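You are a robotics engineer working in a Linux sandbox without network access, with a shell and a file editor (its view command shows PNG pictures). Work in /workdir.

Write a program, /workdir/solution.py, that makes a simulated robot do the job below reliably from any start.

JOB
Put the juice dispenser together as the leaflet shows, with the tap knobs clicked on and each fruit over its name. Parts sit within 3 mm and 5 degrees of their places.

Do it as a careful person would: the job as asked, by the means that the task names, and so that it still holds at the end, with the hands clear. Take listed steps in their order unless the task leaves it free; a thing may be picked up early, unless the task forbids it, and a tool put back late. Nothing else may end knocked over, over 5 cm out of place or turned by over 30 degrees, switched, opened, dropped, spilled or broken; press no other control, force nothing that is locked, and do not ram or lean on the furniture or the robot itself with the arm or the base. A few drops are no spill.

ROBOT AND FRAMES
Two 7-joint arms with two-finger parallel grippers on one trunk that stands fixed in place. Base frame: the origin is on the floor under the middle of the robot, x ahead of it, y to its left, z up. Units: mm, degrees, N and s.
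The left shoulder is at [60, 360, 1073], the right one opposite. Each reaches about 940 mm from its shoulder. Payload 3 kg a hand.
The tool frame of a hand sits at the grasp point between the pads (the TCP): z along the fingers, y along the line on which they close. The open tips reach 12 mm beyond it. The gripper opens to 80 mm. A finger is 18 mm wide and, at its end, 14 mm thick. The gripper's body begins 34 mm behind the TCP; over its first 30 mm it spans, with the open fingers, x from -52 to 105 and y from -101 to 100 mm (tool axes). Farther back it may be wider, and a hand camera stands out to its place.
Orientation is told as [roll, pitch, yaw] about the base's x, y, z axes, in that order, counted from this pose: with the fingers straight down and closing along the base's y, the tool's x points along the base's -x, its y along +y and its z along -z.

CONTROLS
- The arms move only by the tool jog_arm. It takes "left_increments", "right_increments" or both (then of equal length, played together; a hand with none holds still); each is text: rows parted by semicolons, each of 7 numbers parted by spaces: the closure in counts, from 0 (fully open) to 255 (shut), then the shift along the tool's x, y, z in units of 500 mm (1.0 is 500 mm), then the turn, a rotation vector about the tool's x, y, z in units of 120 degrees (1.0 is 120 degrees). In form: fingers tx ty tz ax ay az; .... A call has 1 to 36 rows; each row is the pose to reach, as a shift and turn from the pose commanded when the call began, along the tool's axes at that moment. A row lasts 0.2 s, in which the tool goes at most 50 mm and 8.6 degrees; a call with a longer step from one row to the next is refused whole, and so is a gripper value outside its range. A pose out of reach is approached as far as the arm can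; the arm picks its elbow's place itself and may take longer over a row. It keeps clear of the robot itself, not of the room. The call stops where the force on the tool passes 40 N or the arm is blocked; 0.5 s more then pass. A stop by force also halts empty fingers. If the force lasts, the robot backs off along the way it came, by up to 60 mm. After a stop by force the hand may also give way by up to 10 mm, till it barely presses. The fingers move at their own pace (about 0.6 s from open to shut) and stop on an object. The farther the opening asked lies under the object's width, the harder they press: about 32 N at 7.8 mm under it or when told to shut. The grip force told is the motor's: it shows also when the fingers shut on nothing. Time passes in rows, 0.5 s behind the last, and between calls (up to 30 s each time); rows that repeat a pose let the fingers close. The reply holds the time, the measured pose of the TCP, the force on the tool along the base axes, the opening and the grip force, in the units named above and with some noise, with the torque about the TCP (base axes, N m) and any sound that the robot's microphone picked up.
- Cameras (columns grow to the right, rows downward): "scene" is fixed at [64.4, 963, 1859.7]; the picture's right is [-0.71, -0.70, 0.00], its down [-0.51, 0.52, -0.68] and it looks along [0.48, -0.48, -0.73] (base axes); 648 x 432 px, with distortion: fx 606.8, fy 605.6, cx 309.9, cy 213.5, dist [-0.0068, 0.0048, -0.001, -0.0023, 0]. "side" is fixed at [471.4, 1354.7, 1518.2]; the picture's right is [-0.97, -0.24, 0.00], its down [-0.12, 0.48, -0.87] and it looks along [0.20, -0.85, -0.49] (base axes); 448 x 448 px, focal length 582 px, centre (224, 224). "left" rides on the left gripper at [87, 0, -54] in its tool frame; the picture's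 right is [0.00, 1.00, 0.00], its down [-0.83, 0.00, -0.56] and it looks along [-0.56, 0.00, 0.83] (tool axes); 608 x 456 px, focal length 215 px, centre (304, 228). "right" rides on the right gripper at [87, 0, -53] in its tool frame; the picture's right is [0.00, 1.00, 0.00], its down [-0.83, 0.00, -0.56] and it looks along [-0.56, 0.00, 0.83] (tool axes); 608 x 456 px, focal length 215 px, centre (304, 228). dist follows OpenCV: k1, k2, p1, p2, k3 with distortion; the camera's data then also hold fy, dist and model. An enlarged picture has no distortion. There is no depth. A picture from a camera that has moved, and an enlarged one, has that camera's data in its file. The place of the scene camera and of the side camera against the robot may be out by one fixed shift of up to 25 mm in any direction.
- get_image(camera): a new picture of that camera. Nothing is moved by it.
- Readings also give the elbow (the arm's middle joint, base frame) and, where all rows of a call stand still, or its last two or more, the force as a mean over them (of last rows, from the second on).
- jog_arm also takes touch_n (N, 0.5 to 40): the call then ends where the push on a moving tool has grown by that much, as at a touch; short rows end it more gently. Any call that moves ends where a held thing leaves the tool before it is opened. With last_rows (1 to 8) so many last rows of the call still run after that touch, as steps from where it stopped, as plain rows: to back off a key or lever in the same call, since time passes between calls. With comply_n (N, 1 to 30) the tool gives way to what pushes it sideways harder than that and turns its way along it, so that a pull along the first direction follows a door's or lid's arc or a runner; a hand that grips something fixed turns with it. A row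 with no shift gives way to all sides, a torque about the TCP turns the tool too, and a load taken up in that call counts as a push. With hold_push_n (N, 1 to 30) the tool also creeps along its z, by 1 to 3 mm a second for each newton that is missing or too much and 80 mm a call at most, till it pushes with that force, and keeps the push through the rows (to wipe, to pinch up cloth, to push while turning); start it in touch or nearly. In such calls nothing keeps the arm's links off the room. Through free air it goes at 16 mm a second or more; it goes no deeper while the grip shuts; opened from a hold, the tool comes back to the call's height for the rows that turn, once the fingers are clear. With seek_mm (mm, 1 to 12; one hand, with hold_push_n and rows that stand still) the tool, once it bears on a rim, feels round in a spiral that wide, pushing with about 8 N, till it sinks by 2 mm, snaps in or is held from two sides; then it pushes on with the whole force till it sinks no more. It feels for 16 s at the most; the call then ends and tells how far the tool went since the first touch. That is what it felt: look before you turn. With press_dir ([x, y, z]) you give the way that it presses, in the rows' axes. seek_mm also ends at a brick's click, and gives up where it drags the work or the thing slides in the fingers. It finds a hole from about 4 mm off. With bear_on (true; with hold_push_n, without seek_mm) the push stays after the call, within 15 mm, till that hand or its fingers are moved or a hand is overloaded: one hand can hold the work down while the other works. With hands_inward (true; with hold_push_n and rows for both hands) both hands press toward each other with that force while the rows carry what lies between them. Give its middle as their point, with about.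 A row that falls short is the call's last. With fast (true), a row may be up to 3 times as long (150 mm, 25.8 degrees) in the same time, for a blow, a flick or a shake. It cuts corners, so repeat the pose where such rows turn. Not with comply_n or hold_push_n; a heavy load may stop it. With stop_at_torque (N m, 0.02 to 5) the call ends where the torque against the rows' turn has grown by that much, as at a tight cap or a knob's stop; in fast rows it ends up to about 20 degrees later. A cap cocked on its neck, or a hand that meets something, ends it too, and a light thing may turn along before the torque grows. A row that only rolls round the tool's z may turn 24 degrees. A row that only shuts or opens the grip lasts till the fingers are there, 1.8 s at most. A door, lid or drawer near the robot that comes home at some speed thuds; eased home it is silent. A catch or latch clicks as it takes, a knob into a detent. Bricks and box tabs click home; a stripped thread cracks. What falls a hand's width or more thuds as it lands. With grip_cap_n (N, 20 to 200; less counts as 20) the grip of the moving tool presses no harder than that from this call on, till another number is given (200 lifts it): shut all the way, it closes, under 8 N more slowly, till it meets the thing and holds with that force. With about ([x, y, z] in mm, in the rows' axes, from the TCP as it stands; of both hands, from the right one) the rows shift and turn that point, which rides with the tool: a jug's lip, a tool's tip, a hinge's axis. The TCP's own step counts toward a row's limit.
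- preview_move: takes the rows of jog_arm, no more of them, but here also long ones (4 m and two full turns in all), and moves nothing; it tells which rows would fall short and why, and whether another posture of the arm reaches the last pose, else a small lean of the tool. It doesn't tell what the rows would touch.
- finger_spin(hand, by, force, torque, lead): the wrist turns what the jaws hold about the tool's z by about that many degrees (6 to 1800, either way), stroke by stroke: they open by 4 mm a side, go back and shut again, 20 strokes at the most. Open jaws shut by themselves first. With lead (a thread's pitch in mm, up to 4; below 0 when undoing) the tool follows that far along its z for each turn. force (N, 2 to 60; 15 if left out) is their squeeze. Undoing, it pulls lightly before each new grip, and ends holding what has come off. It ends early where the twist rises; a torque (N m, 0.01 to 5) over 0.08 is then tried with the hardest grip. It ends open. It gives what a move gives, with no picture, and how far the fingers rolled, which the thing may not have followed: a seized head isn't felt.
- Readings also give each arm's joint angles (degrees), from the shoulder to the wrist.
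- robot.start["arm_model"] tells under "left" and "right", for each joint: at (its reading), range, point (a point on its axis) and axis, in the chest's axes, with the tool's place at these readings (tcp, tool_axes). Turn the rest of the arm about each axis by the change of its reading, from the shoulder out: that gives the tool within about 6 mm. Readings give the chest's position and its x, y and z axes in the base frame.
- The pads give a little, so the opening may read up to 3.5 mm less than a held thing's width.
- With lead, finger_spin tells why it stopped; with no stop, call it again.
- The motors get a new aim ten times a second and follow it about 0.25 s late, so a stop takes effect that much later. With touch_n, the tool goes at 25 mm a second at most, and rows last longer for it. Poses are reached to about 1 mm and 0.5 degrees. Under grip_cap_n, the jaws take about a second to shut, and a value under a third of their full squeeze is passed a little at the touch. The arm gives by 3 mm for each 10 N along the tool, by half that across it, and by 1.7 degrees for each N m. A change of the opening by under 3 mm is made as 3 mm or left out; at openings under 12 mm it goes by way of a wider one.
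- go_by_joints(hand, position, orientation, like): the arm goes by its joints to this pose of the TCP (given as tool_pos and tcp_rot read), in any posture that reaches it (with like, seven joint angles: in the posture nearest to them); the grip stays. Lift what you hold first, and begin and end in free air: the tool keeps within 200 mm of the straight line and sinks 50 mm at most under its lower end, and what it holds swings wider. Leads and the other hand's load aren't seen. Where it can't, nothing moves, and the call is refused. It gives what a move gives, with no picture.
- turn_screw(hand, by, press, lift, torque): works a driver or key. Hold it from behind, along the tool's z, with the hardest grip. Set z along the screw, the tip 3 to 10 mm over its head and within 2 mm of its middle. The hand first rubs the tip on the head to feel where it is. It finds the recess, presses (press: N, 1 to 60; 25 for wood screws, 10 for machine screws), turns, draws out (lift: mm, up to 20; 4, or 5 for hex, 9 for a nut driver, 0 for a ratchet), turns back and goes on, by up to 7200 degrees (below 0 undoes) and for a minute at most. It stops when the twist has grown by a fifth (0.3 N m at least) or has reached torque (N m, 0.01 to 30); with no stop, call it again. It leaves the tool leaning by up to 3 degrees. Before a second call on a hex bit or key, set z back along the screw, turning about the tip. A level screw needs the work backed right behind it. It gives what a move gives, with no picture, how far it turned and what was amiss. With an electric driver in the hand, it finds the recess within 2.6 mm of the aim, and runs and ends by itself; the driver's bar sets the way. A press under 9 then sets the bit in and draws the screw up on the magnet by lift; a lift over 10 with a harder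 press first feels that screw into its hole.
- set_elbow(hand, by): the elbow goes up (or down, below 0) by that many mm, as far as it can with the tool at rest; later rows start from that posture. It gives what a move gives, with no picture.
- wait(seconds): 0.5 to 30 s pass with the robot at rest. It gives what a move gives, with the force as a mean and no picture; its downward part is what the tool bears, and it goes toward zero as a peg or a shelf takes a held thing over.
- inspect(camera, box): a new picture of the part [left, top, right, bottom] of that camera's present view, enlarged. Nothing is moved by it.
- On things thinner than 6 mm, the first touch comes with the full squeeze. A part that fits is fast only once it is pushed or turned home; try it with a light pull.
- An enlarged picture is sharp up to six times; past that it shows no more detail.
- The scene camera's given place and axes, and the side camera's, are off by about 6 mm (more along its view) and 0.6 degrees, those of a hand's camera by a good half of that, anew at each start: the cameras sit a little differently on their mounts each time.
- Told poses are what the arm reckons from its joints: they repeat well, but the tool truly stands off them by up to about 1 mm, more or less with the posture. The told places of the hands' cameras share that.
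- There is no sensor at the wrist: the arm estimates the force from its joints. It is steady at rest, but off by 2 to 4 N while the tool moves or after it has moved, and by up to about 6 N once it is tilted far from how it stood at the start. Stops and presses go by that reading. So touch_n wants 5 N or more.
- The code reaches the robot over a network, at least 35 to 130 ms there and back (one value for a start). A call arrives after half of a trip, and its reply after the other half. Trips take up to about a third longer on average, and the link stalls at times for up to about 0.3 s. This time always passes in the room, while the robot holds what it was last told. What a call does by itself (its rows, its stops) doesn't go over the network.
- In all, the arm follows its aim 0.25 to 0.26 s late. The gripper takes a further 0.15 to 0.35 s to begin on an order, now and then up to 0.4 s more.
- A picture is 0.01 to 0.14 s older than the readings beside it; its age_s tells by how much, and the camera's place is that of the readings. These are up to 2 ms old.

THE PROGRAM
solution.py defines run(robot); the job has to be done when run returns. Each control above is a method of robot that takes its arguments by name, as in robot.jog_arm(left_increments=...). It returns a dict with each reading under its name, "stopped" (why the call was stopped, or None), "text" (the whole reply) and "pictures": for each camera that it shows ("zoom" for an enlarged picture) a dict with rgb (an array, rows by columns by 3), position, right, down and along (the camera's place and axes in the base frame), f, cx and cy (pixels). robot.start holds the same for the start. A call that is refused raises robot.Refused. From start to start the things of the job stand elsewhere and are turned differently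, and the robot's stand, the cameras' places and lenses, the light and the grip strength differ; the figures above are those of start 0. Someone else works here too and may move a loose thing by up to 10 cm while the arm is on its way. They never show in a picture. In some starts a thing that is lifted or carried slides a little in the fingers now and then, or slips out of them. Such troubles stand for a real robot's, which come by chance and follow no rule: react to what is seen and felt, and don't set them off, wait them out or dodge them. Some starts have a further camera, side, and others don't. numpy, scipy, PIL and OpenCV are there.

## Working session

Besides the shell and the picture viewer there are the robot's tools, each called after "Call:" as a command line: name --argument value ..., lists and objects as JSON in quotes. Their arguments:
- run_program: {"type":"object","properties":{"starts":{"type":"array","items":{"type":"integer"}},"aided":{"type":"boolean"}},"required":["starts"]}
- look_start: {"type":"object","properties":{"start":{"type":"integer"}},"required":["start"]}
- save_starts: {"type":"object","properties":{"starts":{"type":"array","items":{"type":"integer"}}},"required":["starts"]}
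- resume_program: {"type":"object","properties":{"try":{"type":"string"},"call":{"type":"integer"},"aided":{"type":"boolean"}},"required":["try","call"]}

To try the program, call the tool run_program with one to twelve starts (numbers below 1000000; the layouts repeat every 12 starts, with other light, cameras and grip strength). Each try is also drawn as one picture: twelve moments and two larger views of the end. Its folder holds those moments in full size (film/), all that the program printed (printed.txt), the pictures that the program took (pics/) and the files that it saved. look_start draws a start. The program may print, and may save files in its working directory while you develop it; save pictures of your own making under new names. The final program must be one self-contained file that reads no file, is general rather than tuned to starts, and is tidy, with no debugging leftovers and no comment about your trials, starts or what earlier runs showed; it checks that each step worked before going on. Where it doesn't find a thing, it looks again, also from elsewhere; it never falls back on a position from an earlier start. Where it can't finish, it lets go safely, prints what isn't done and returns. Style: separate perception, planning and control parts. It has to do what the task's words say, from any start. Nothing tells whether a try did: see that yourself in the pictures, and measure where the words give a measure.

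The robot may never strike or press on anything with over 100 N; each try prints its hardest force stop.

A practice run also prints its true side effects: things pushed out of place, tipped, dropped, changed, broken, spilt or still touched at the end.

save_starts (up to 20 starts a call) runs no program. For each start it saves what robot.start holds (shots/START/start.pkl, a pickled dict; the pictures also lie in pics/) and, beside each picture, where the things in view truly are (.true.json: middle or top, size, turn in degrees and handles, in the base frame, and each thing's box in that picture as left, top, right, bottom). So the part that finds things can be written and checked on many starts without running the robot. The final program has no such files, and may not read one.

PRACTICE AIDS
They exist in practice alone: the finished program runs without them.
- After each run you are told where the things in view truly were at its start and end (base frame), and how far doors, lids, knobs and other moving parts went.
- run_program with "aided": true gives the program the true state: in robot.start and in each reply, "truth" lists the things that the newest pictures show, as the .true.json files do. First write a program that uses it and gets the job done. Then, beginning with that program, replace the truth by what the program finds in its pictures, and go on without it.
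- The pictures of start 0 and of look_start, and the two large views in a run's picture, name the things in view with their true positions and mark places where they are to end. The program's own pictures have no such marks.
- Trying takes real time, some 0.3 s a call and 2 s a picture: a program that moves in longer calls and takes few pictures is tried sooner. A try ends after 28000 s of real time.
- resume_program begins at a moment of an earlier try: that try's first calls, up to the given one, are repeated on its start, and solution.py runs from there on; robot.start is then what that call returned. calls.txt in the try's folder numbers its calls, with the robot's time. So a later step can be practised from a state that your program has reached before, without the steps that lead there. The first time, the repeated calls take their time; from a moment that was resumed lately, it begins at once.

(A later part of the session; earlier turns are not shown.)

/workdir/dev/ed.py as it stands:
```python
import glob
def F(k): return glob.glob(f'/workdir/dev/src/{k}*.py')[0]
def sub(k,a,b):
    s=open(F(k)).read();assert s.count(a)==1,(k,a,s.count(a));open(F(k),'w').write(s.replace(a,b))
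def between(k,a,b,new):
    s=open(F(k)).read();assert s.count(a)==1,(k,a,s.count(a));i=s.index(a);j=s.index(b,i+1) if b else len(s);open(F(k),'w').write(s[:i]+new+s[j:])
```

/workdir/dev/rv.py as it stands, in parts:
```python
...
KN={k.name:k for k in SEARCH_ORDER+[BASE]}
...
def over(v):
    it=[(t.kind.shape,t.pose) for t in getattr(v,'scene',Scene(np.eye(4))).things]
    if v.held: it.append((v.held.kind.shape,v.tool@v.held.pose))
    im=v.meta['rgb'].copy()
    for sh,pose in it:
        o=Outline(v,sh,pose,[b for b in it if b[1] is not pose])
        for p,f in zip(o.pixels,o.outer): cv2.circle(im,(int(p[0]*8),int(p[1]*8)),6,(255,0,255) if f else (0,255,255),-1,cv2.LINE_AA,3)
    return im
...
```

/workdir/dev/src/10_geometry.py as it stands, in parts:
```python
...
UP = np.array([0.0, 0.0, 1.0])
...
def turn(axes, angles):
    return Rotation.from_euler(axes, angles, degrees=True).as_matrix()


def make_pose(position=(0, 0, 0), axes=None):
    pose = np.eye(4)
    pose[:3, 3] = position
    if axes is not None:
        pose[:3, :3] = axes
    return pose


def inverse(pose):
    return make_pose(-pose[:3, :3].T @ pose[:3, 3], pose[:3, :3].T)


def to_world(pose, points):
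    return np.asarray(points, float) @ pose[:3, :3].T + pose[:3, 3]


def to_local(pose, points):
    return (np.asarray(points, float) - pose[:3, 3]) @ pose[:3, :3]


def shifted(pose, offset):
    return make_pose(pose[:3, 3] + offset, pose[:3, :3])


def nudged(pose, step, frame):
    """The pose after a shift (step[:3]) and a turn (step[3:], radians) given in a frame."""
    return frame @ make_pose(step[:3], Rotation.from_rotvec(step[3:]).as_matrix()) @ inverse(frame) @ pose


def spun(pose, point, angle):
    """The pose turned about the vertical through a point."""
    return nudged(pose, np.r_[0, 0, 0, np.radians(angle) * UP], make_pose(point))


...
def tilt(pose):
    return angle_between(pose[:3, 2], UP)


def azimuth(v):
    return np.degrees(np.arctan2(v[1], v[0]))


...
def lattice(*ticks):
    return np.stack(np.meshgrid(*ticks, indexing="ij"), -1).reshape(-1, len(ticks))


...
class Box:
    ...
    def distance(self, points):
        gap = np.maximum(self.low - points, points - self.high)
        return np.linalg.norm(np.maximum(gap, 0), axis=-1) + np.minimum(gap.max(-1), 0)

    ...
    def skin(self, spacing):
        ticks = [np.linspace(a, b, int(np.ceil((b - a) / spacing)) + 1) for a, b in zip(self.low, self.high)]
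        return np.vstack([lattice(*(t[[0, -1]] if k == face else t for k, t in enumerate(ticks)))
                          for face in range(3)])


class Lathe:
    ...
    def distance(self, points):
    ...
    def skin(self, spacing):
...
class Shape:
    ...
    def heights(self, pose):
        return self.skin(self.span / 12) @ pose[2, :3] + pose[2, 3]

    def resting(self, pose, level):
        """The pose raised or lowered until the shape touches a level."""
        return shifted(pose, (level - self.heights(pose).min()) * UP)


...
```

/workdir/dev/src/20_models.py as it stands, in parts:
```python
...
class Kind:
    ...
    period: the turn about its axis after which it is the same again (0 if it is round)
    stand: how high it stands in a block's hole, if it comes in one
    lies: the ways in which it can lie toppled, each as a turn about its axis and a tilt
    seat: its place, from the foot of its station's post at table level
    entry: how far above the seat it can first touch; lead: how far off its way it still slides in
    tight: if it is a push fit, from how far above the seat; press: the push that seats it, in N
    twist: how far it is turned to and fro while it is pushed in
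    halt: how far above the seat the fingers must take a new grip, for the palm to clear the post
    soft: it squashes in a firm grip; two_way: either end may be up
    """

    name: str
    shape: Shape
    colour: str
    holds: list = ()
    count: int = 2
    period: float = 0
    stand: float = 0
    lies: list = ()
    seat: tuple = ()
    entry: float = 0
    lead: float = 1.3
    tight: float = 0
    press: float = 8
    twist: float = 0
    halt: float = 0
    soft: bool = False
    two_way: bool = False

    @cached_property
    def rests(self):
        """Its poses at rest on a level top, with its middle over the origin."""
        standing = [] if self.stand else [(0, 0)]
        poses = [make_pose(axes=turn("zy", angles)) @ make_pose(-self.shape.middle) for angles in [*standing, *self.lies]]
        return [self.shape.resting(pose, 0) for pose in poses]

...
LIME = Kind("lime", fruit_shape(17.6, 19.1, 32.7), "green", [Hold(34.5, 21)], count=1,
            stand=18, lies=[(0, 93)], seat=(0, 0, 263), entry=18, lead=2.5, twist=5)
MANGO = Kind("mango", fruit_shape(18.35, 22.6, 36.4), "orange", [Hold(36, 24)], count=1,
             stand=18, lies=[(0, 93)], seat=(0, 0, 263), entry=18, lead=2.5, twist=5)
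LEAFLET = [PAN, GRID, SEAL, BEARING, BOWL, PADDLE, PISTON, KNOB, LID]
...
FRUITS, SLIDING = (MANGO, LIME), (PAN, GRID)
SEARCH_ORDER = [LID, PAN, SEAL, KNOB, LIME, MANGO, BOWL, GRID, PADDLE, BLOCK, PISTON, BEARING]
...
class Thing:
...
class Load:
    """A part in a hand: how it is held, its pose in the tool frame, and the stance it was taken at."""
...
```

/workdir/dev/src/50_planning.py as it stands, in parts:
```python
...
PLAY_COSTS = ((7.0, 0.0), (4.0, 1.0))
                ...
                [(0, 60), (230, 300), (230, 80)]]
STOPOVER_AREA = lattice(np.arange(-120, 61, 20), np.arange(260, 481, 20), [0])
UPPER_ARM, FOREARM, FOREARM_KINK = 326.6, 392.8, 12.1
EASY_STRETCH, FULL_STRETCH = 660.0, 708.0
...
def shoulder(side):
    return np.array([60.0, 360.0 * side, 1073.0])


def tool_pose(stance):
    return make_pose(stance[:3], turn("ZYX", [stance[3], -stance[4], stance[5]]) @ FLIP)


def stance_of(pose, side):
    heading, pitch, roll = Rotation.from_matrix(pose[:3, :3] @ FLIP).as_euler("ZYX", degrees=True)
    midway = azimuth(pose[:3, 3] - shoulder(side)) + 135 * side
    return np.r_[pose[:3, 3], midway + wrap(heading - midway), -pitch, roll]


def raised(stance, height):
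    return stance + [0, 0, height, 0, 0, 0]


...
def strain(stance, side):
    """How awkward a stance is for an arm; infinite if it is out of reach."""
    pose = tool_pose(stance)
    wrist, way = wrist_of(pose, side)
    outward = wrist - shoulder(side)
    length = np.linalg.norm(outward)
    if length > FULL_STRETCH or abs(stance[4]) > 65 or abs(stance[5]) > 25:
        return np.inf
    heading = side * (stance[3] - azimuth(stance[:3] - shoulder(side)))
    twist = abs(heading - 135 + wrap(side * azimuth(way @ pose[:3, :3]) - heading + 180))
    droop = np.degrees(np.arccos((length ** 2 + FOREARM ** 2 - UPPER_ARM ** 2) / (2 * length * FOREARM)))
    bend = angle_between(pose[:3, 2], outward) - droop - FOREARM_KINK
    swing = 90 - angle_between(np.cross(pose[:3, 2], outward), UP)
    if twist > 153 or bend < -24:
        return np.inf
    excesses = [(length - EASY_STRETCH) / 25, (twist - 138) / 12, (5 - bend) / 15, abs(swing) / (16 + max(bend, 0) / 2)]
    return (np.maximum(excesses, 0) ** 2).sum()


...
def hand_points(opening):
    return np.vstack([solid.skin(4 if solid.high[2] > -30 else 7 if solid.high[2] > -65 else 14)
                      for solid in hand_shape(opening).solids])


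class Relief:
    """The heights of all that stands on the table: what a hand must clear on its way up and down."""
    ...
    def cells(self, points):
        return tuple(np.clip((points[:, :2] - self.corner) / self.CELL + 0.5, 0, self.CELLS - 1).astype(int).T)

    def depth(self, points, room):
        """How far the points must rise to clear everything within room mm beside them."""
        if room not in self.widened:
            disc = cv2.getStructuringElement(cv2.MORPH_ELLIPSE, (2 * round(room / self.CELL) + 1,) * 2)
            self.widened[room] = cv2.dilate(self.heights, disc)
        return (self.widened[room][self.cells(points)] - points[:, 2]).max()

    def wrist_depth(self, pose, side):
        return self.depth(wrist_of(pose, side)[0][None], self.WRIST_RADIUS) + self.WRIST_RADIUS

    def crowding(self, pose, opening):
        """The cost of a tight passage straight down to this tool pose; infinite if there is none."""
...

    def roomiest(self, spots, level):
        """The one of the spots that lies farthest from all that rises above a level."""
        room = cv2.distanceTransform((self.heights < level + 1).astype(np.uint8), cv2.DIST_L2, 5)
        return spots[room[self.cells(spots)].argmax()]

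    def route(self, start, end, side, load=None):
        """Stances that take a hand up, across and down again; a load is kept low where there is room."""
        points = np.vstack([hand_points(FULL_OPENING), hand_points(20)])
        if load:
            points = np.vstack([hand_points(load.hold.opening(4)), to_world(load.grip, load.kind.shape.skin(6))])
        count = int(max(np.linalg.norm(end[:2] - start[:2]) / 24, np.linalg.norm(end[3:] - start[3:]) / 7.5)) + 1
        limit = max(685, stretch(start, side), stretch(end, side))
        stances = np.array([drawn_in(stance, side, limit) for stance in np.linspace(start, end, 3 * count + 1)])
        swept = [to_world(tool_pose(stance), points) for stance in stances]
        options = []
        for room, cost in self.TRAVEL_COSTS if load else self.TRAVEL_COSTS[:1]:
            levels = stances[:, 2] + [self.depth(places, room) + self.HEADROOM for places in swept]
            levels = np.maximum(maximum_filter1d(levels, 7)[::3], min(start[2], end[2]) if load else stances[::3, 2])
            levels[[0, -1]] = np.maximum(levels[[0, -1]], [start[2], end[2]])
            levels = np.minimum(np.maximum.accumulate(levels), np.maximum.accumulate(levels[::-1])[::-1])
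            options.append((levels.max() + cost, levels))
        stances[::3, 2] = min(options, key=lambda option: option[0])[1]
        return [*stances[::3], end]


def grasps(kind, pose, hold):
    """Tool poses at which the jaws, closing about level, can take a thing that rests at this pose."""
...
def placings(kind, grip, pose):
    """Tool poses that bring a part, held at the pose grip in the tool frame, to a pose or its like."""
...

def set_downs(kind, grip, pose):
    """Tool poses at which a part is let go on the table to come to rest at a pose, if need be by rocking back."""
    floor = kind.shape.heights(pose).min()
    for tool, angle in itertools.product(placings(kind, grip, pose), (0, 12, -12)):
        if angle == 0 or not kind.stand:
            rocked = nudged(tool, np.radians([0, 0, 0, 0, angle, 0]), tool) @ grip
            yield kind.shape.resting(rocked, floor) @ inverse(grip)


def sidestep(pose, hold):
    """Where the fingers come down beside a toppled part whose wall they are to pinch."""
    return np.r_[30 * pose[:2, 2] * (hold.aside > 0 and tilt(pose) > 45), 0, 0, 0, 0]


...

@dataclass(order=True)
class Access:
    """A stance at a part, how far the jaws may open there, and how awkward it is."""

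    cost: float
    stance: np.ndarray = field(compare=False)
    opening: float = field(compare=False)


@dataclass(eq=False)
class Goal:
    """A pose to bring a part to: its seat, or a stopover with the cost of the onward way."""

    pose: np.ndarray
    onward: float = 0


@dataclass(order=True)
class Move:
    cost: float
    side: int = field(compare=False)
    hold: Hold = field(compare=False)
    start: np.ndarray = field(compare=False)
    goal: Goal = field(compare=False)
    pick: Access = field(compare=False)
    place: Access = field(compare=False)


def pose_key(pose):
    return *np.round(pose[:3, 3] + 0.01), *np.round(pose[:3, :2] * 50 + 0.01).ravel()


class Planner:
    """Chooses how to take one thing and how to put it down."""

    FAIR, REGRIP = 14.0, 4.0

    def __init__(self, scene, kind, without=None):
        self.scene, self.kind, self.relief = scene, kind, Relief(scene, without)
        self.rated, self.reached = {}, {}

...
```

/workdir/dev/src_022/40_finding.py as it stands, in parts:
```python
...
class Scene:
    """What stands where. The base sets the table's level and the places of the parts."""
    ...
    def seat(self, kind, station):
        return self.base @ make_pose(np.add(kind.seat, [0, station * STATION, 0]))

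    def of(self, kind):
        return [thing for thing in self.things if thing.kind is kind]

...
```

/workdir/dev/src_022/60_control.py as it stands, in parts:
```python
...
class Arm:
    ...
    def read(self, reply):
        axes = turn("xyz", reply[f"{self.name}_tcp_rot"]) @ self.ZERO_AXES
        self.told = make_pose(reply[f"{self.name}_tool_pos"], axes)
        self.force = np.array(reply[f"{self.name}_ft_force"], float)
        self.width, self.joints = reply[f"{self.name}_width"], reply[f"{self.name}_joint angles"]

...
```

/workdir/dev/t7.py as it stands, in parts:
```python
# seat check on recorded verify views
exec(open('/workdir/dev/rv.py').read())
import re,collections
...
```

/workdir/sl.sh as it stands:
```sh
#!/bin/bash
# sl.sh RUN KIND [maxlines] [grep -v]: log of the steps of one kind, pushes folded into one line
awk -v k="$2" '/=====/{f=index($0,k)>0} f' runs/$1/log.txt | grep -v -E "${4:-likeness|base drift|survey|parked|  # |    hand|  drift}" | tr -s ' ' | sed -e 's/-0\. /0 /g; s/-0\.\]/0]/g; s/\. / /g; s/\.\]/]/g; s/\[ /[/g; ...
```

```bash
cd /workdir && cat > /tmp/e.py <<'EOF'
exec(open('/workdir/dev/ed.py').read())
sub('50','STOPOVER_AREA = lattice(np.arange(-120, 61, 20), np.arange(260, 481, 20), [0])','STOPOVER_AREA = lattice(np.arange(-170, 41, 15), np.arange(210, 461, 15), [0])')
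between('50','    def roomiest(','    def route(','''    def roomiest(self, spots, level):
        """A spot, toward the middle of those given, that lies well away from all that rises above a level."""
        room = self.CELL * cv2.distanceTransform((self.heights < level + 1).astype(np.uint8), cv2.DIST_L2, 5)
        merits = np.minimum(room[self.cells(spots)], 110) - 0.2 * np.linalg.norm(spots - spots.mean(0), axis=1)
        return spots[merits.argmax()]

''')
sub('50','''    excesses = [(length - EASY_STRETCH) / 25, (twist - 138) / 12, (5 - bend) / 15, abs(swing) / (16 + max(bend, 0) / 2)]
''','''    excesses = [(length - EASY_STRETCH) / 25, (twist - 138) / 12, (5 - bend) / 15,
                abs(swing) / (16 + max(bend, 0) / 2), abs(stance[5]) / 10]
''')
between('50','def set_downs(','def sidestep(','''def set_downs(kind, grip, pose):
    """Tool poses at which a part can be let go to come to rest at a pose, each with the angle that it rocks back by."""
    shape, floor = kind.shape, kind.shape.heights(pose).min()
    for tool, angle in itertools.product(placings(kind, grip, pose), (0, 12, -12, 24, -24, 36, -36)):
        rocked, farther = (shape.resting(tool @ make_pose(axes=turn("y", angle * k)) @ grip, floor) for k in (1, 2))
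        if to_world(farther, shape.middle)[2] >= to_world(rocked, shape.middle)[2]:
            yield rocked @ inverse(grip), abs(angle)


''')
between('50','''@dataclass(order=True)
class Access:''',None,'''@dataclass(order=True)
class Access:
    """A stance at a part, how far the jaws may open there, and how awkward it is."""

    cost: float
    stance: np.ndarray = field(compare=False)
    opening: float = field(compare=False)

    def plus(self, cost):
        return replace(self, cost=self.cost + cost)


@dataclass(eq=False)
class Goal:
    """A pose to bring a part to: its seat, or a stopover with the cost of the onward way."""

    pose: np.ndarray
    onward: float = 0


@dataclass
class Move:
    """A way to take a part, held at the pose grip in the tool frame, to a goal."""

    side: int
    hold: Hold
    grip: np.ndarray
    pick: Access
    goal: Goal
    place: Access

    @property
    def cost(self):
        crossing = max(-self.side * self.pick.stance[1], -self.side * self.place.stance[1], 0) / 80
        return self.hold.cost + self.pick.cost + self.place.cost + self.goal.onward + crossing

    def is_like(self, other):
        change = np.abs(self.pick.stance - other.pick.stance)
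        return self.side == other.side and self.hold == other.hold and np.all(change < [25, 25, 25, 20, 15, 15])


def pose_key(pose):
    return *np.round(pose[:3, 3] + 0.01), *np.round(pose[:3, :2] * 50 + 0.01).ravel()


def handiest(options, stance):
    """The least awkward access for a hand that comes from this stance, or None."""
    return min((option.plus(((option.stance[3] - stance[3]) / 110) ** 2) for option in options
                if option.cost < np.inf), default=None)


class Planner:
    """Chooses how to take one thing and how to put it down."""

    FAIR_COST, STOPOVER_COST = 15.0, 4.0

    def __init__(self, scene, kind, without=None):
        self.scene, self.kind, self.relief = scene, kind, Relief(scene, without)
        self.rated, self.placed = {}, {}

    def access(self, pose, side, hold):
        """Rate a tool pose together with the way down to it."""
        key = side, hold.width, pose_key(pose)
        if key not in self.rated:
            stance, options = stance_of(pose, side), []
            cost = max(strain(stance, side), strain(raised(stance, 110), side))
            sunk = max(self.relief.wrist_depth(pose, side), 0)
            for play, extra in PLAY_COSTS if cost < np.inf and sunk < 15 else ():
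                opening = hold.opening(play)
                options.append(Access(cost + sunk / 3 + extra + self.relief.crowding(pose, opening), stance, opening))
            self.rated[key] = min(options, default=Access(np.inf, stance, 0))
        return self.rated[key]

    def twisting(self, pose, side, hold, seat):
        """Rate a tool pose at a seat together with the twist that the part gets there."""
        options = [self.access(spun(pose, seat[:3, 3], way * self.kind.twist), side, hold) for way in (0, 1, -1)]
        return replace(options[0], cost=np.mean([option.cost for option in options]))

    def picks(self, pose):
        """The ways to take the thing at a pose, each as side, hold, grip and access."""
        shape, poses, picks = self.kind.shape, [pose], []
        if self.kind.two_way and tilt(pose) > 45:
            poses.append(nudged(pose, [0, 0, 0, 0, np.pi, 0], pose @ make_pose(shape.middle)))
        for pose, hold, side in itertools.product(poses, self.kind.holds, (1, -1)):
            for tool in grasps(self.kind, pose, hold):
                pick, grip = self.access(tool, side, hold), inverse(tool) @ pose
                pick = replace(pick, cost=max(pick, self.access(shifted(tool, sidestep(pose, hold)), side, hold)).cost)
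                if pick.cost < np.inf and shape.distance(to_local(grip, hand_points(pick.opening))).min() > 2.5:
                    picks.append((side, hold, grip, pick.plus(((pick.stance[4] - self.kind.lean) / 40) ** 2)))
        return picks

    def places(self, side, hold, grip, goal):
        """The accesses at which a hand with this grip can leave the thing at a goal."""
        key = side, hold, pose_key(grip), goal
        if key not in self.placed:
            if goal.onward:
                options = [self.access(tool, side, hold).plus(angle / 8)
                           for tool, angle in set_downs(self.kind, grip, goal.pose)
                           if not sidestep(goal.pose, hold).any()]
            else:
                options = [self.twisting(tool, side, hold, goal.pose) for tool in placings(self.kind, grip, goal.pose)]
            self.placed[key] = [option for option in options if option.cost < np.inf]
        return self.placed[key]

    def moves(self, picks, goals):
        """The ways on from these picks to one of the goals, best first."""
        moves = [Move(side, hold, grip, pick, goal, handiest(self.places(side, hold, grip, goal), pick.stance))
                 for side, hold, grip, pick in picks for goal in goals]
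        return sorted((move for move in moves if move.place), key=lambda move: move.cost)

    def stopovers(self):
        """Poses at a free spot on either side, squared to the arm, at which the thing can be taken anew."""
        for side in (1, -1):
            spot = self.relief.roomiest(to_world(self.scene.base, STOPOVER_AREA * [1, side, 1]), self.scene.table)
            for rest, yaw in itertools.product(self.kind.rests, range(0, 360, 90)):
                yield make_pose(spot, turn("z", azimuth(spot - shoulder(side)) + yaw)) @ rest

    def plan(self, pose, seat):
        """The first moves of the ways from a pose to the seat, best first; stopovers serve to turn a part over."""
        picks, goals, stops = self.picks(pose), [Goal(seat)], []
        moves = self.moves(picks, goals)
        for level in (1, 2, 3):
            if moves and moves[0].cost < level * self.FAIR_COST:
                break
            stops = stops or [(stop, self.picks(stop)) for stop in self.stopovers()]
            onward = [(stop, self.moves(picks_there, goals)) for stop, picks_there in stops]
            reached = [Goal(stop, ways[0].cost + self.STOPOVER_COST) for stop, ways in onward if ways]
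            goals = goals[:1] + reached
            moves = self.moves(picks, goals)
        return moves
''')
sub('50','''    return np.r_[30 * pose[:2, 2] * (hold.aside > 0 and tilt(pose) > 45), 0, 0, 0, 0]''','''    return np.r_[30 * pose[:2, 2] * (hold.aside > 0 and tilt(pose) > 45), 0]''')
sub('50','''    """Where the fingers come down beside a toppled part whose wall they are to pinch."""''','''    """How far from their place the fingers must come down to get at the wall of a toppled part."""''')
sub('20','''    soft: it squashes''','''    lean: how the fingers had best lean for the camera to see it well
    soft: it squashes''')
sub('20','''    halt: float = 0
''','''    halt: float = 0
    lean: float = 22
''')
EOF
python3 /tmp/e.py
cat > dev/p1.py <<'EOF'
exec(open('/workdir/dev/rv.py').read())
LAY=pickle.load(open('/workdir/dev/layouts.pkl','rb'))
def scene_of(s):
    T=LAY[s] if s in LAY else LAY[s+12]
    sc=Scene(T[0][1]);sc.things=[Thing(KN[n],p.copy(),f) for n,p,f in T];return sc
STEPS=[(k,st) for k in LEAFLET for st in(1,-1)]+[(MANGO,1),(LIME,-1)]
def show(m,kind): return f"arm {m.side} pick {m.pick.stance[3:5].round()} place {m.place.stance[3:5].round()} hold {kind.holds.index(m.hold)} cost {m.cost:.1f} ({m.pick.cost:.1f}+{m.place.cost:.1f}+{m.goal.onward:.1f}) tilt {tilt(m.goal.pose):.0f}"
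if sys.argv[0].endswith('p1.py'):
  for s in map(int,sys.argv[1:]):
    sc=scene_of(s);print('start',s);t0=time.time()
    for kind,st in STEPS:
        t=time.time();L=[t for t in sc.of(kind) if not t.fixed];seat=sc.seat(kind,st)
        th=max(L,key=lambda t:st*t.pose[1,3]);P=Planner(sc,kind,th);M=P.plan(th.pose,shifted(seat,kind.halt*UP));sc.things.remove(th)
        if M:
            m=M[0];R=P.relief.route(raised(m.pick.stance,42 if kind.stand else 20),raised(m.place.stance,kind.entry-kind.halt+22),m.side,Load(kind,m.hold,m.grip,None))
            h=max(kind.shape.heights(tool_pose(r)@m.grip).min() for r in R)-sc.table
            if m.cost>6 or kind in SLIDING: print(' ',kind.name.ljust(9),st,show(m,kind),'high %.0f'%h,'%.1fs'%(time.time()-t))
        else: print(kind.name,st,'NONE')
        sc.things.append(Thing(kind,seat,True))
    print('  total %.0fs'%(time.time()-t0))
EOF
python3 -c "
import pickle;L=pickle.load(open('/workdir/dev/layouts.pkl','rb'));print(type(L),list(L)[:14])"; python3 dev/p1.py 0 1 2 3 4 5 > /tmp/a.txt 2>&1 & python3 dev/p1.py 6 7 8 9 10 11 > /tmp/b.txt 2>&1; wait; cat /tmp/a.txt /tmp/b.txt
```

```text
<class 'dict'> [0, 1, 2, 3, 4, 5, 6, 7, 8, 9, 10, 11]
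start 0
  drip pan  1 arm 1 pick [183. -10.] place [180. -10.] hold 4 cost 4.1 (0.7+0.4+0.0) tilt 0 high 156 1.5s
  drip pan  -1 arm -1 pick [-199.  -10.] place [-180.  -10.] hold 1 cost 2.1 (0.7+0.5+0.0) tilt 0 high 156 2.3s
  drip grid 1 arm 1 pick [179. -10.] place [180. -10.] hold 1 cost 2.1 (0.6+0.4+0.0) tilt 0 high 156 1.5s
  drip grid -1 arm -1 pick [-166.  -10.] place [-180.  -10.] hold 1 cost 2.4 (0.6+0.5+0.0) tilt 0 high 50 1.7s
  mango     1 arm -1 pick [15. 44.] place [30. 44.] hold 0 cost 9.1 (4.0+2.9+0.0) tilt 0 high 303 1.7s
  total 39s
start 1
  drip pan  1 arm 1 pick [193. -10.] place [180. -10.] hold 1 cost 1.7 (0.7+0.4+0.0) tilt 0 high 156 2.2s
  drip pan  -1 arm -1 pick [-204.  -10.] place [-180.  -10.] hold 1 cost 1.8 (0.7+0.5+0.0) tilt 0 high 156 2.2s
  drip grid 1 arm 1 pick [175. -10.] place [180. -10.] hold 1 cost 2.1 (0.6+0.4+0.0) tilt 0 high 50 1.6s
  drip grid -1 arm -1 pick [-168.  -10.] place [-180.  -10.] hold 1 cost 2.1 (0.6+0.4+0.0) tilt 0 high 50 1.6s
  total 41s
start 2
  drip pan  1 arm 1 pick [211. -10.] place [180. -10.] hold 1 cost 1.9 (0.8+0.5+0.0) tilt 0 high 156 2.5s
  drip pan  -1 arm -1 pick [-182.  -10.] place [-180.  -10.] hold 1 cost 2.9 (1.9+0.4+0.0) tilt 0 high 156 2.5s
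  drip grid 1 arm 1 pick [181. -10.] place [180. -10.] hold 1 cost 2.1 (0.6+0.4+0.0) tilt 0 high 50 1.9s
  drip grid -1 arm -1 pick [-164.  -10.] place [-180.  -10.] hold 1 cost 2.1 (0.6+0.5+0.0) tilt 0 high 50 1.8s
  total 44s
start 3
  drip pan  1 arm 1 pick [187. -10.] place [180. -10.] hold 1 cost 2.9 (1.9+0.4+0.0) tilt 0 high 156 1.7s
  drip pan  -1 arm -1 pick [-170.  -10.] place [-180.  -10.] hold 1 cost 2.1 (0.7+0.4+0.0) tilt 0 high 156 2.5s
  drip grid 1 arm 1 pick [182. -10.] place [180. -10.] hold 1 cost 2.1 (0.6+0.4+0.0) tilt 0 high 50 1.6s
  drip grid -1 arm -1 pick [-172.  -10.] place [-180.  -10.] hold 1 cost 2.4 (0.6+0.4+0.0) tilt 0 high 50 2.1s
  mango     1 arm -1 pick [15. 44.] place [30. 44.] hold 0 cost 9.3 (4.0+3.1+0.0) tilt 0 high 303 1.9s
  total 43s
start 4
  drip pan  1 arm 1 pick [161. -10.] place [180. -10.] hold 1 cost 3.9 (2.8+0.5+0.0) tilt 0 high 156 2.3s
  drip pan  -1 arm -1 pick [-172.  -10.] place [-180.  -10.] hold 1 cost 2.1 (1.0+0.4+0.0) tilt 0 high 156 2.4s
  drip grid 1 arm 1 pick [174. -10.] place [180. -10.] hold 1 cost 2.1 (0.6+0.4+0.0) tilt 0 high 50 1.3s
  drip grid -1 arm -1 pick [-182.  -10.] place [-180.  -10.] hold 1 cost 2.1 (0.6+0.4+0.0) tilt 0 high 156 1.7s
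  total 45s
start 5
  drip pan  1 arm 1 pick [180. -10.] place [180. -10.] hold 4 cost 4.1 (0.6+0.4+0.0) tilt 0 high 156 1.5s
  drip pan  -1 arm -1 pick [-173.  -10.] place [-180.  -10.] hold 1 cost 4.3 (2.9+0.4+0.0) tilt 0 high 156 2.7s
  drip grid 1 arm 1 pick [184. -10.] place [180. -10.] hold 1 cost 2.1 (0.6+0.4+0.0) tilt 0 high 50 1.6s
  drip grid -1 arm -1 pick [-201.  -10.] place [-180.  -10.] hold 1 cost 2.5 (0.7+0.5+0.0) tilt 0 high 50 2.3s
  mango     1 arm -1 pick [15. 44.] place [30. 44.] hold 0 cost 9.2 (4.0+3.0+0.0) tilt 0 high 303 1.8s
  total 43s
start 6
  drip pan  1 arm 1 pick [181. -10.] place [180. -10.] hold 4 cost 4.1 (0.6+0.4+0.0) tilt 0 high 156 1.5s
  drip pan  -1 arm -1 pick [-199.  -10.] place [-180.  -10.] hold 1 cost 2.2 (0.7+0.5+0.0) tilt 0 high 156 2.4s
  drip grid 1 arm 1 pick [197. -10.] place [180. -10.] hold 1 cost 2.1 (0.7+0.4+0.0) tilt 0 high 50 1.4s
  drip grid -1 arm -1 pick [-184.  -10.] place [-180.  -10.] hold 1 cost 2.5 (0.7+0.4+0.0) tilt 0 high 50 1.5s
  mango     1 arm -1 pick [15. 44.] place [30. 44.] hold 0 cost 9.1 (4.0+3.0+0.0) tilt 0 high 303 1.8s
  total 39s
start 7
  drip pan  1 arm 1 pick [182. -10.] place [180. -10.] hold 4 cost 4.0 (0.6+0.4+0.0) tilt 0 high 156 1.4s
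  drip pan  -1 arm 1 pick [180. -10.] place [180. -10.] hold 4 cost 4.1 (0.7+0.4+0.0) tilt 0 high 156 1.8s
  drip grid 1 arm 1 pick [181. -10.] place [180. -10.] hold 1 cost 2.1 (0.6+0.4+0.0) tilt 0 high 50 1.5s
  drip grid -1 arm 1 pick [182. -10.] place [180. -10.] hold 1 cost 3.1 (0.7+0.4+0.0) tilt 0 high 50 2.2s
  paddle    -1 arm 1 pick [108. -30.] place [180. -30.] hold 0 cost 8.6 (4.2+1.8+0.0) tilt 0 high 271 1.7s
  total 45s
start 8
  drip pan  1 arm 1 pick [164. -10.] place [180. -10.] hold 4 cost 4.1 (0.6+0.4+0.0) tilt 0 high 156 1.7s
  drip pan  -1 arm -1 pick [-201.  -10.] place [-180.  -10.] hold 1 cost 2.1 (0.7+0.5+0.0) tilt 0 high 156 2.8s
  drip grid 1 arm 1 pick [178. -10.] place [180. -10.] hold 1 cost 2.1 (0.6+0.4+0.0) tilt 0 high 50 1.5s
  drip grid -1 arm -1 pick [-193.  -10.] place [-180.  -10.] hold 1 cost 2.5 (0.7+0.5+0.0) tilt 0 high 50 2.2s
  mango     1 arm -1 pick [15. 44.] place [30. 44.] hold 0 cost 9.1 (4.1+2.9+0.0) tilt 0 high 303 2.0s
  total 42s
start 9
  drip pan  1 arm 1 pick [178. -10.] place [180. -10.] hold 1 cost 2.9 (1.8+0.4+0.0) tilt 0 high 156 1.7s
  drip pan  -1 arm -1 pick [-174.  -10.] place [-180.  -10.] hold 1 cost 4.3 (2.9+0.4+0.0) tilt 0 high 156 2.5s
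  drip grid 1 arm 1 pick [193. -10.] place [180. -10.] hold 1 cost 2.1 (0.7+0.4+0.0) tilt 0 high 50 1.6s
  drip grid -1 arm -1 pick [-173.  -10.] place [-180.  -10.] hold 1 cost 2.4 (0.6+0.4+0.0) tilt 0 high 50 2.0s
  mango     1 arm -1 pick [15. 44.] place [30. 44.] hold 0 cost 9.2 (4.0+3.0+0.0) tilt 0 high 303 1.9s
  total 42s
start 10
  drip pan  1 arm 1 pick [176. -10.] place [180. -10.] hold 4 cost 4.1 (0.7+0.4+0.0) tilt 0 high 156 1.7s
  drip pan  -1 arm -1 pick [-180.  -10.] place [-180.  -10.] hold 4 cost 4.1 (0.7+0.4+0.0) tilt 0 high 156 2.2s
  drip grid 1 arm 1 pick [182. -10.] place [180. -10.] hold 1 cost 2.1 (0.7+0.4+0.0) tilt 0 high 50 1.7s
  drip grid -1 arm -1 pick [-180.  -10.] place [-180.  -10.] hold 1 cost 2.1 (0.6+0.4+0.0) tilt 0 high 50 1.3s
  knob      -1 arm -1 pick [-135.  -30.] place [-165.  -30.] hold 0 cost 7.1 (6.5+0.6+0.0) tilt 0 high 218 2.2s
  total 41s
start 11
  drip pan  1 arm 1 pick [184. -10.] place [180. -10.] hold 1 cost 1.7 (0.7+0.4+0.0) tilt 0 high 156 1.8s
  drip pan  -1 arm -1 pick [-181.  -10.] place [-180.  -10.] hold 1 cost 3.3 (1.9+0.4+0.0) tilt 0 high 156 2.6s
  drip grid 1 arm 1 pick [171. -10.] place [180. -10.] hold 1 cost 2.1 (0.7+0.4+0.0) tilt 0 high 156 1.8s
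  drip grid -1 arm -1 pick [-195.  -10.] place [-180.  -10.] hold 1 cost 2.5 (0.7+0.5+0.0) tilt 0 high 50 2.0s
  bearing   -1 arm -1 pick [-90. -20.] place [-150.  -20.] hold 1 cost 6.4 (2.7+1.9+0.0) tilt 0 high 219 1.9s
  mango     1 arm -1 pick [15. 44.] place [30. 44.] hold 0 cost 9.1 (4.1+2.9+0.0) tilt 0 high 303 1.9s
  total 43s
```

```bash
cd /workdir && cat > dev/p2.py <<'EOF'
exec(open('/workdir/dev/p1.py').read())
rng=np.random.default_rng(int(sys.argv[1]));N=int(sys.argv[2])
def upto(s,kind,st):
    sc=scene_of(s)
    for k,t in STEPS:
        th=max([x for x in sc.of(k) if not x.fixed],key=lambda x:t*x.pose[1,3]);sc.things.remove(th)
        if (k,t)==(kind,st): return sc,th
        sc.things.append(Thing(k,sc.seat(k,t),True))
for name in sys.argv[3:]:
  kind=[k for k in SEARCH_ORDER if k.name.endswith(name)][0]
  for i in range(N):
    s=rng.integers(12);st=1 if kind is MANGO else -1 if kind is LIME else rng.choice([1,-1]);sc,th=upto(s,kind,st);R=Relief(sc)
    rests=[r for r in kind.rests if tilt(r)>10];rest=rests[i%len(rests)]
    while 1:
        xy=[rng.uniform(-190,80),st*rng.uniform(150,450),0];yaw=rng.uniform(0,360)
        pose=make_pose(to_world(sc.base,xy),turn('z',yaw))@rest
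        if R.depth(to_world(pose,kind.shape.skin(6)),20)<1: break
    t=time.time();T=Thing(kind,pose);sc.things.append(T);out=[]
    for n in range(5):
        M=Planner(sc,kind,T).plan(T.pose,sc.seat(kind,st))
        if not M: out.append('NONE');break
        m=M[0];out.append(f"[{m.side} h{kind.holds.index(m.hold)} {m.pick.stance[3]:.0f}/{m.pick.stance[4]:.0f}>{m.place.stance[3]:.0f}/{m.place.stance[4]:.0f} t{tilt(m.goal.pose):.0f} c{m.cost:.0f}]")
        if not m.goal.onward: break
        T.pose=m.goal.pose
    print(name,s,st,np.round(xy[:2]),'tilt %.0f az %.0f'%(tilt(pose),azimuth(pose[:3,2])),*out,'%.0fs'%(time.time()-t),flush=True)
EOF
timeout 560 python3 dev/p2.py 1 5 bearing piston lime knob > /tmp/a.txt 2>&1 & timeout 560 python3 dev/p2.py 2 3 paddle bowl grid pan > /tmp/b.txt 2>&1; wait; cat /tmp/a.txt /tmp/b.txt
```

```text
bearing 5 -1 [-154. -271.] tilt 90 az 73 [-1 h0 -107/30>-90/-60 t0 c7] 1s
/workdir/dev/src/50_planning.py:310: UserWarning: Gimbal lock detected. Setting third angle to zero since it is not possible to uniquely determine all angles.
  options = [self.access(tool, side, hold).plus(angle / 8)
bearing 6 1 [ 40. 328.] tilt 90 az 94 NONE 212s
bearing 4 -1 [-150. -396.] tilt 90 az -114 [-1 h0 -294/38>-225/-52 t0 c7] 1s
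bearing 9 -1 [-138. -391.] tilt 90 az 69 [-1 h0 -291/38>-210/-52 t0 c9] 1s
bearing 5 1 [-63. 232.] tilt 90 az 3 NONE 228s
piston 10 -1 [-132. -342.] tilt 82 az -70 [-1 h0 -250/50>-180/-32 t0 c3] 1s
piston 11 -1 [-149. -295.] tilt 82 az -38 [-1 h0 -218/22>-195/-60 t0 c11] 1s
piston 9 1 [-12. 224.] tilt 82 az -83 NONE 4s
piston 10 1 [-146.  263.] tilt 82 az 114 [1 h0 294/38>195/-44 t0 c9] 1s
piston 0 -1 [-142. -269.] tilt 82 az 2 [-1 h0 -178/22>-195/-60 t0 c11] 1s
lime 7 -1 [ -87. -368.] tilt 93 az -125 [-1 h0 -125/-30>30/63 t0 c9] 1s
lime 3 -1 [ -74. -410.] tilt 93 az -132 [-1 h0 -132/-30>30/63 t0 c10] 1s
lime 1 -1 [  79. -223.] tilt 93 az 92 NONE 3s
lime 9 -1 [-170. -227.] tilt 93 az -85 [-1 h0 -265/38>-150/-55 t0 c5] 1s
lime 2 -1 [-155. -263.] tilt 93 az 152 [-1 h0 -28/30>-90/-63 t0 c6] 1s
knob 8 1 [-91. 183.] tilt 86 az 73 [1 h0 253/38>165/-48 t0 c6] 1s
knob 7 1 [-105.  244.] tilt 180 az -152 [1 h0 178/-30>293/52 t86 c22] [1 h0 113/44>165/-42 t0 c7] 18s
knob 3 1 [-133.  190.] tilt 86 az -178 [1 h0 182/-0>106/-0 t86 c10] [1 h0 286/50>165/-36 t0 c4] 21s
knob 11 1 [-110.  381.] tilt 180 az -171 [1 h0 249/50>106/-32 t86 c13] [1 h0 106/44>165/-42 t0 c4] 18s
/workdir/dev/src/50_planning.py:310: UserWarning: Gimbal lock detected. Setting third angle to zero since it is not possible to uniquely determine all angles.
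  options = [self.access(tool, side, hold).plus(angle / 8)
paddle 10 1 [-109.  394.] tilt 90 az 33 [1 h0 213/22>277/22 t90 c10] [1 h0 277/58>225/-32 t0 c4] 12s
paddle 4 -1 [-149. -280.] tilt 110 az -119 [-1 h0 -119/-0>-97/20 t90 c9] [-1 h0 -277/58>-225/-32 t0 c4] 12s
paddle 11 1 [-52. 417.] tilt 90 az -81 [1 h2 279/12>106/12 t90 c11] [1 h0 286/58>225/-32 t0 c4] 12s
bowl 11 1 [-185.  400.] tilt 90 az 36 NONE 43s
bowl 3 1 [-179.  239.] tilt 90 az -26 NONE 43s
bowl 3 -1 [-187. -239.] tilt 90 az 4 NONE 47s
grid 7 -1 [-188. -194.] tilt 90 az 76 [-1 h1 -104/-0>-61/-0 t90 c12] [-1 h0 -61/58>-180/-32 t0 c6] 24s
grid 9 1 [-173.  205.] tilt 90 az 164 [1 h4 164/-20>179/46 t0 c18] [1 h1 89/-10>180/-10 t0 c3] 18s
grid 1 -1 [-167. -226.] tilt 180 az -137 [-1 h1 -137/-20>-258/58 t90 c17] [-1 h0 -78/58>-180/-32 t0 c6] 22s
pan 0 1 [-158.  440.] tilt 90 az -20 [1 h1 160/-0>289/-0 t90 c12] [1 h0 289/58>180/-32 t0 c6] 17s
pan 7 1 [ -9. 370.] tilt 90 az 95 NONE 40s
pan 1 1 [-137.  210.] tilt 180 az 178 [1 h0 178/12>278/12 t180 c33] [1 h1 278/38>98/-52 t90 c23] [1 h1 278/12>98/12 t90 c13] [1 h0 278/58>180/-32 t0 c5] 78s
```

```bash
cd /workdir && cat > /tmp/e.py <<'EOF'
exec(open('/workdir/dev/ed.py').read())
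sub('50','''        if to_world(farther, shape.middle)[2] >= to_world(rocked, shape.middle)[2]:
            yield rocked @ inverse(grip), abs(angle)
''','''        release = rocked @ inverse(grip)
        if to_world(farther, shape.middle)[2] >= to_world(rocked, shape.middle)[2] and release[2, 2] < -0.4:
            yield release, abs(angle)
''')
sub('50','''            if moves and moves[0].cost < level * self.FAIR_COST:''','''            if not picks or (moves and moves[0].cost < level * self.FAIR_COST):''')
EOF
python3 /tmp/e.py; for s in 13 18 23; do echo == $s; grep -n -E "TROUBLE|LEFT|left the tool|HELD|survey|gone|=====" runs/022_start$s/log.txt | awk '/TROUBLE/{c=5; print prev} c>0{print; c--} {prev=$0}' | cut -c1-170; cat runs/022_start$s/printed.txt; done; grep -A14 TROUBLE runs/022_start23/log.txt | grep "#"
```

```text
== 13
88:   137 ===== drip grid 1
98:   150 TROUBLE it is no longer where it was
106:   160 survey [606. 295. 739.] missing []
107:   160 ===== drip grid 1
134:   203 ===== drip grid -1
162:   247 ===== seal 1
584:   935     ! stopped in row 16 (right hand): the held thing left the tool; the commanded pose is now the measured ['heard: thud', 'stopped in row 16 (right hand): the
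585:   935 TROUBLE it slipped out of the fingers
586:   935 HELD 0.0 [ 837. -214. 1035.    8.   44.    0.] | truth [  10.1   -9.5 -264.6] tilt 0 yaw -84.0
590:   941 survey [ 837. -214.  739.] missing []
591:   941 ===== lid -1
614:   974 ===== mango 1
drip grid: it is no longer where it was
lid: it slipped out of the fingers
== 18
291:   485     ! stopped in row 3 (right hand): the held thing left the tool; the commanded pose is now the measured  ['stopped in row 3 (right hand): the held thing left
292:   485 TROUBLE it slipped out of the fingers
293:   485 HELD 0.0 [ 658. -388.  814.    1.   22.   -0.] | truth [ -4.  -17.  -57.1] tilt 0 yaw -86.0
297:   490 survey [ 658. -388.  740.] missing []
298:   490 ===== bearing -1
328:   536 ===== bowl 1
365:   604     ! stopped in row 6 (right hand): the held thing left the tool; the commanded pose is now the measured  ['stopped in row 6 (right hand): the held thing left
366:   604 TROUBLE it slipped out of the fingers
367:   604 HELD 0.0 [ 862. -192. 1005.   15.   30.    0.] | truth [ 138.7  -18.  -182.8] tilt 59 yaw 104.0
375:   609 survey [ 861. -191.  740.] missing ['bowl']
382:   611 survey [ 829. -240.  740.] missing ['bowl']
389:   614 survey [ 854. -120.  740.] missing ['bowl']
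bearing: it slipped out of the fingers
bowl: it slipped out of the fingers
Stopped: DEV: missing.
Not done: bowl, paddle, paddle, piston, piston, knob, knob, lid, lid, mango, lime
== 23
51:    94     ! stopped in row 8 (left hand): the held thing left the tool; the commanded pose is now the measured o ['stopped in row 8 (left hand): the held thing left t
52:    94 TROUBLE it slipped out of the fingers
53:    94 HELD 0.0 [619. 221. 909. 181. -10.   0.] | truth [ -42.9   49.3 -146.9] tilt 0 yaw -40.0
60:   105 survey [619. 222. 739.] missing []
61:   105 ===== drip pan 1
86:   145 ===== drip pan -1
126:   212     ! stopped in row 13 (left hand): the held thing left the tool; the commanded pose is now the measured  ['heard: thud', 'stopped in row 13 (left hand): the 
127:   212 TROUBLE it slipped out of the fingers
128:   212 HELD 27.3 [642. 197. 931. 179. -10.  -0.] | truth [ -52.3  201.6 -157.4] tilt 1 yaw 120.0
132:   223 survey [642. 197. 739.] missing ['drip grid']
135:   226 survey [645. 159. 739.] missing ['drip grid']
142:   231 survey [645. 319. 739.] missing []
170:   276 ===== drip grid -1
183:   291 TROUBLE it is no longer where it was
193:   302 survey [ 619. -184.  739.] missing []
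194:   302 ===== drip grid -1
208:   329     ! stopped in row 5 (right hand): the held thing left the tool; the commanded pose is now the measured  ['stopped in row 5 (right hand): the held thing left
208:   329     ! stopped in row 5 (right hand): the held thing left the tool; the commanded pose is now the measured  ['stopped in row 5 (right hand): the held thing left
209:   329 TROUBLE it slipped out of the fingers
210:   329 HELD 27.3 [ 624.  -76.  917. -193.  -10.    0.] | truth [-142.6  -58.4 -198.4] tilt 70 yaw 178.0
217:   340 survey [624. -76. 739.] missing ['drip grid']
225:   344 survey [ 644. -121.  739.] missing ['drip grid']
230:   361 survey [644.  39. 739.] missing ['drip grid']
drip pan: it slipped out of the fingers
drip grid: it slipped out of the fingers
drip grid: it is no longer where it was
drip grid: it slipped out of the fingers
Stopped: DEV: missing.
Not done: drip grid, seal, seal, bearing, bearing, bowl, bowl, paddle, paddle, piston, piston, knob, knob, lid, lid, mango, lime
   105   # 18
   117   # 19
   223   # 31
   226   # 32
   231   # 33
   302   # 41
   314   # 42
   340   # 44
   344   # 45
```

```bash
cd /workdir && ./sl.sh 022_start16 knob 40; ./sl.sh 022_start14 seal 24;  ./sl.sh 022_start14 pan 12; ./sl.sh 022_start14 grid 12
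```

```text
 831 ===== knob 1
 839 move 1 [696 212 765 -15 22] -15.0 1.5 1 41.5
 847 track d[-0.5 0.4 0] r[0 0 0] 
 851 grip 26.5 [14 43 0 115 8 0 -189]
 856 in hand d[0.1 0 -0.1] r[0 0.1 0] 
 860 above [30 22 -6 113 -6 24 -165] 
   push 953.7:-2,1,6 952.4:-3,0,13 951.9:-4,1,18 w26.5
 867 ! None ['heard: snap']
 867 gap -0.3 True
 872 seat [-0.3 0.5 7.1 12 0] [0.9 0.96 0.62 0.29 0.96]
 872 left d 0.45637333278898495 
 872 ===== knob -1
 879 move -1 [710 -234 763 -90 0] -0.0 2.8 1 41.5
 887 track d[0.4 0.8 0] r[0 0 0] 
 892 grip 26.5 [21 46 -11 98 13 36 -87]
 898 in hand d[0.1 -0.1 -0.1] r[0 0.1 0] 
 902 above [23 30 2 93 -1 58 -155] 
 903 ! touch
   push 955.9:1,0,4 955.9:-2,-1,12 955.8:-4,-2,21 955.7:-7,-4,28 w26.5
 909 ! stopped in row 5 (right hand): the force on the tool passed its limit at 56 N (the readings are from ['heard: snap', 'stopped in row 5 (right h
 909 gap 0.4 True
 913 seat [1 1.3 7.7 12 0] [0.84 0.83 0.15 0.2 0.85]
 913 left d 5.5706550483591855e-12 
 224 ===== seal 1
 231 move 1 [592 389 756 30 12] 0.0 0.7 0 69.5
 242 track d[-0.5 -0.1 0] r[0 0 0] | truth [0.3 -0.6 0.1] tilt 0 yaw -78.0
 248 grip 40.9 [-10 32 2 131 -46 8 -113]
 254 in hand d[-0.1 0 3.5] r[0 -1.1 0] | truth [-0.9 -0.3 0.3] tilt 1 yaw -97.0
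 258 above [2 45 28 79 -31 51 -141] | truth [-0.4 0.3 -0.9] tilt 0 yaw -112.0
   push 943.7:-3,0,0 939:-4,0,1 934.2:-3,2,-1 930.3:-1,-1,2 925.8:-2,-1,2 921.1:-3,-2,2 916.1:-4,-1,4 w54.0
 268 gap -0.1 False
 272 regrip [774 72 887 0 38 0] 8.0 69.5
 280 grip 54.3 [13 40 8 94 -62 19 -108]
   push 913.6:-2,0,0 910.8:-2,2,4 905.8:-5,1,4 900.7:-3,1,4 895.4:-2,0,4 890.7:-3,1,3 887.7:-5,1,7 887.7:-6,2,14 887.6:-7,3,22 887.6:-9,4,27 w54.3
 294 gap 0.5 False
 298 seat [-0.4 2.1 6 8.9 12.5 15.5 23.6 26.2 28.6 32.2 39.4 41 43.2 51.7 0] [0.95 0.82 0.64 0.52 0.49 0.36 0.38 0.37 0.34 0.35 0.54 0.58 0.38 0.19 0.
 298 left d -0.40959290959835926 | truth [-0.4 -0.7 0.1] tilt 0 yaw -113.0
 298 ===== seal -1
 306 move -1 [638 -380 756 0 12] -0.0 0.9 0 69.5
 315 track d[-0.5 -0.3 0] r[0 0 0] | truth [0.2 0.3 0.1] tilt 0 yaw -99.0
 320 grip 40.9 [-14 37 8 125 -25 7 -163]
 326 in hand d[0 0 0.4] r[0 0.1 0] | truth [-0.1 0.2 0.2] tilt 0 yaw -99.0
 330 above [8 44 19 78 -23 51 -146] | truth [0.7 0.3 0.1] tilt 1 yaw -99.0
   push 941.4:1,2,0 936.4:2,-1,1 931.5:2,0,2 927.8:2,1,4 924.5:0,0,8 921.1:0,0,12 916.5:0,0,13 912.4:-1,-1,13 w54.9
 341 gap -0.5 False
 345 regrip [773 -72 887 0 38 0] 8.0 69.5
 355 grip 54.9 [22 40 -3 95 -49 14 -115]
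 60 ===== drip pan 1
 60 move 1 [613 202 762 211 -10] 180.0 1.9 1 70.0
 77 track d[0 0.3 0] r[0 0 0] | truth [0.2 -0.5 0.1] tilt 0 yaw -59.0
 84 grip 55.2 [16 35 -1 123 -24 17 69]
 90 in hand d[-0.2 -0.1 -0.3] r[0 -0.1 0.1] | truth [-0.9 -0.5 0.3] tilt 0 yaw -90.0
 94 above [18 41 8 108 -24 24 45] | truth [-0.4 -0.8 0.1] tilt 0 yaw -90.0
   push 768.7:-4,-2,1 768.8:-4,-2,7 w55.2
 97 gap 0.2 False
 101 seat [0 0] [0.88 0.88]
 101 left d 0.0 | truth [1.6 -0.8 0.1] tilt 0 yaw -90.0
 101 ===== drip pan -1
 107 move -1 [616 -201 762 -182 -10] -180.0 2.9 1 70.0
 138 ===== drip grid 1
 144 move 1 [593 297 773 181 -10] 180.0 2.1 1 62.0
 150 track d[-0.6 -0.2 0] r[0 0 -0.2] | truth [0.6 0.1 0.1] tilt 0 yaw -89.0
 155 grip 47.0 [-1 30 4 133 -22 8 25]
 160 in hand d[-0.6 0.1 0.6] r[-0.1 -0.2 0.2] | truth [-0.8 -0.4 1.2] tilt 0 yaw -90.0
 164 above [17 38 9 109 -22 26 43] | truth [-0.4 -0.8 1.1] tilt 0 yaw -90.0
   push 784.7:-2,-1,-1 783.6:-1,-1,2 783.8:-2,0,8 w47.0
 176 gap -0.5 False
 180 seat [0 0] [0.95 0.93]
 180 left d -0.0 | truth [1.6 -0.8 0.1] tilt 0 yaw -90.0
 180 ===== drip grid -1
 186 move -1 [617 -288 773 -164 -10] -180.0 2.1 1 62.0
```

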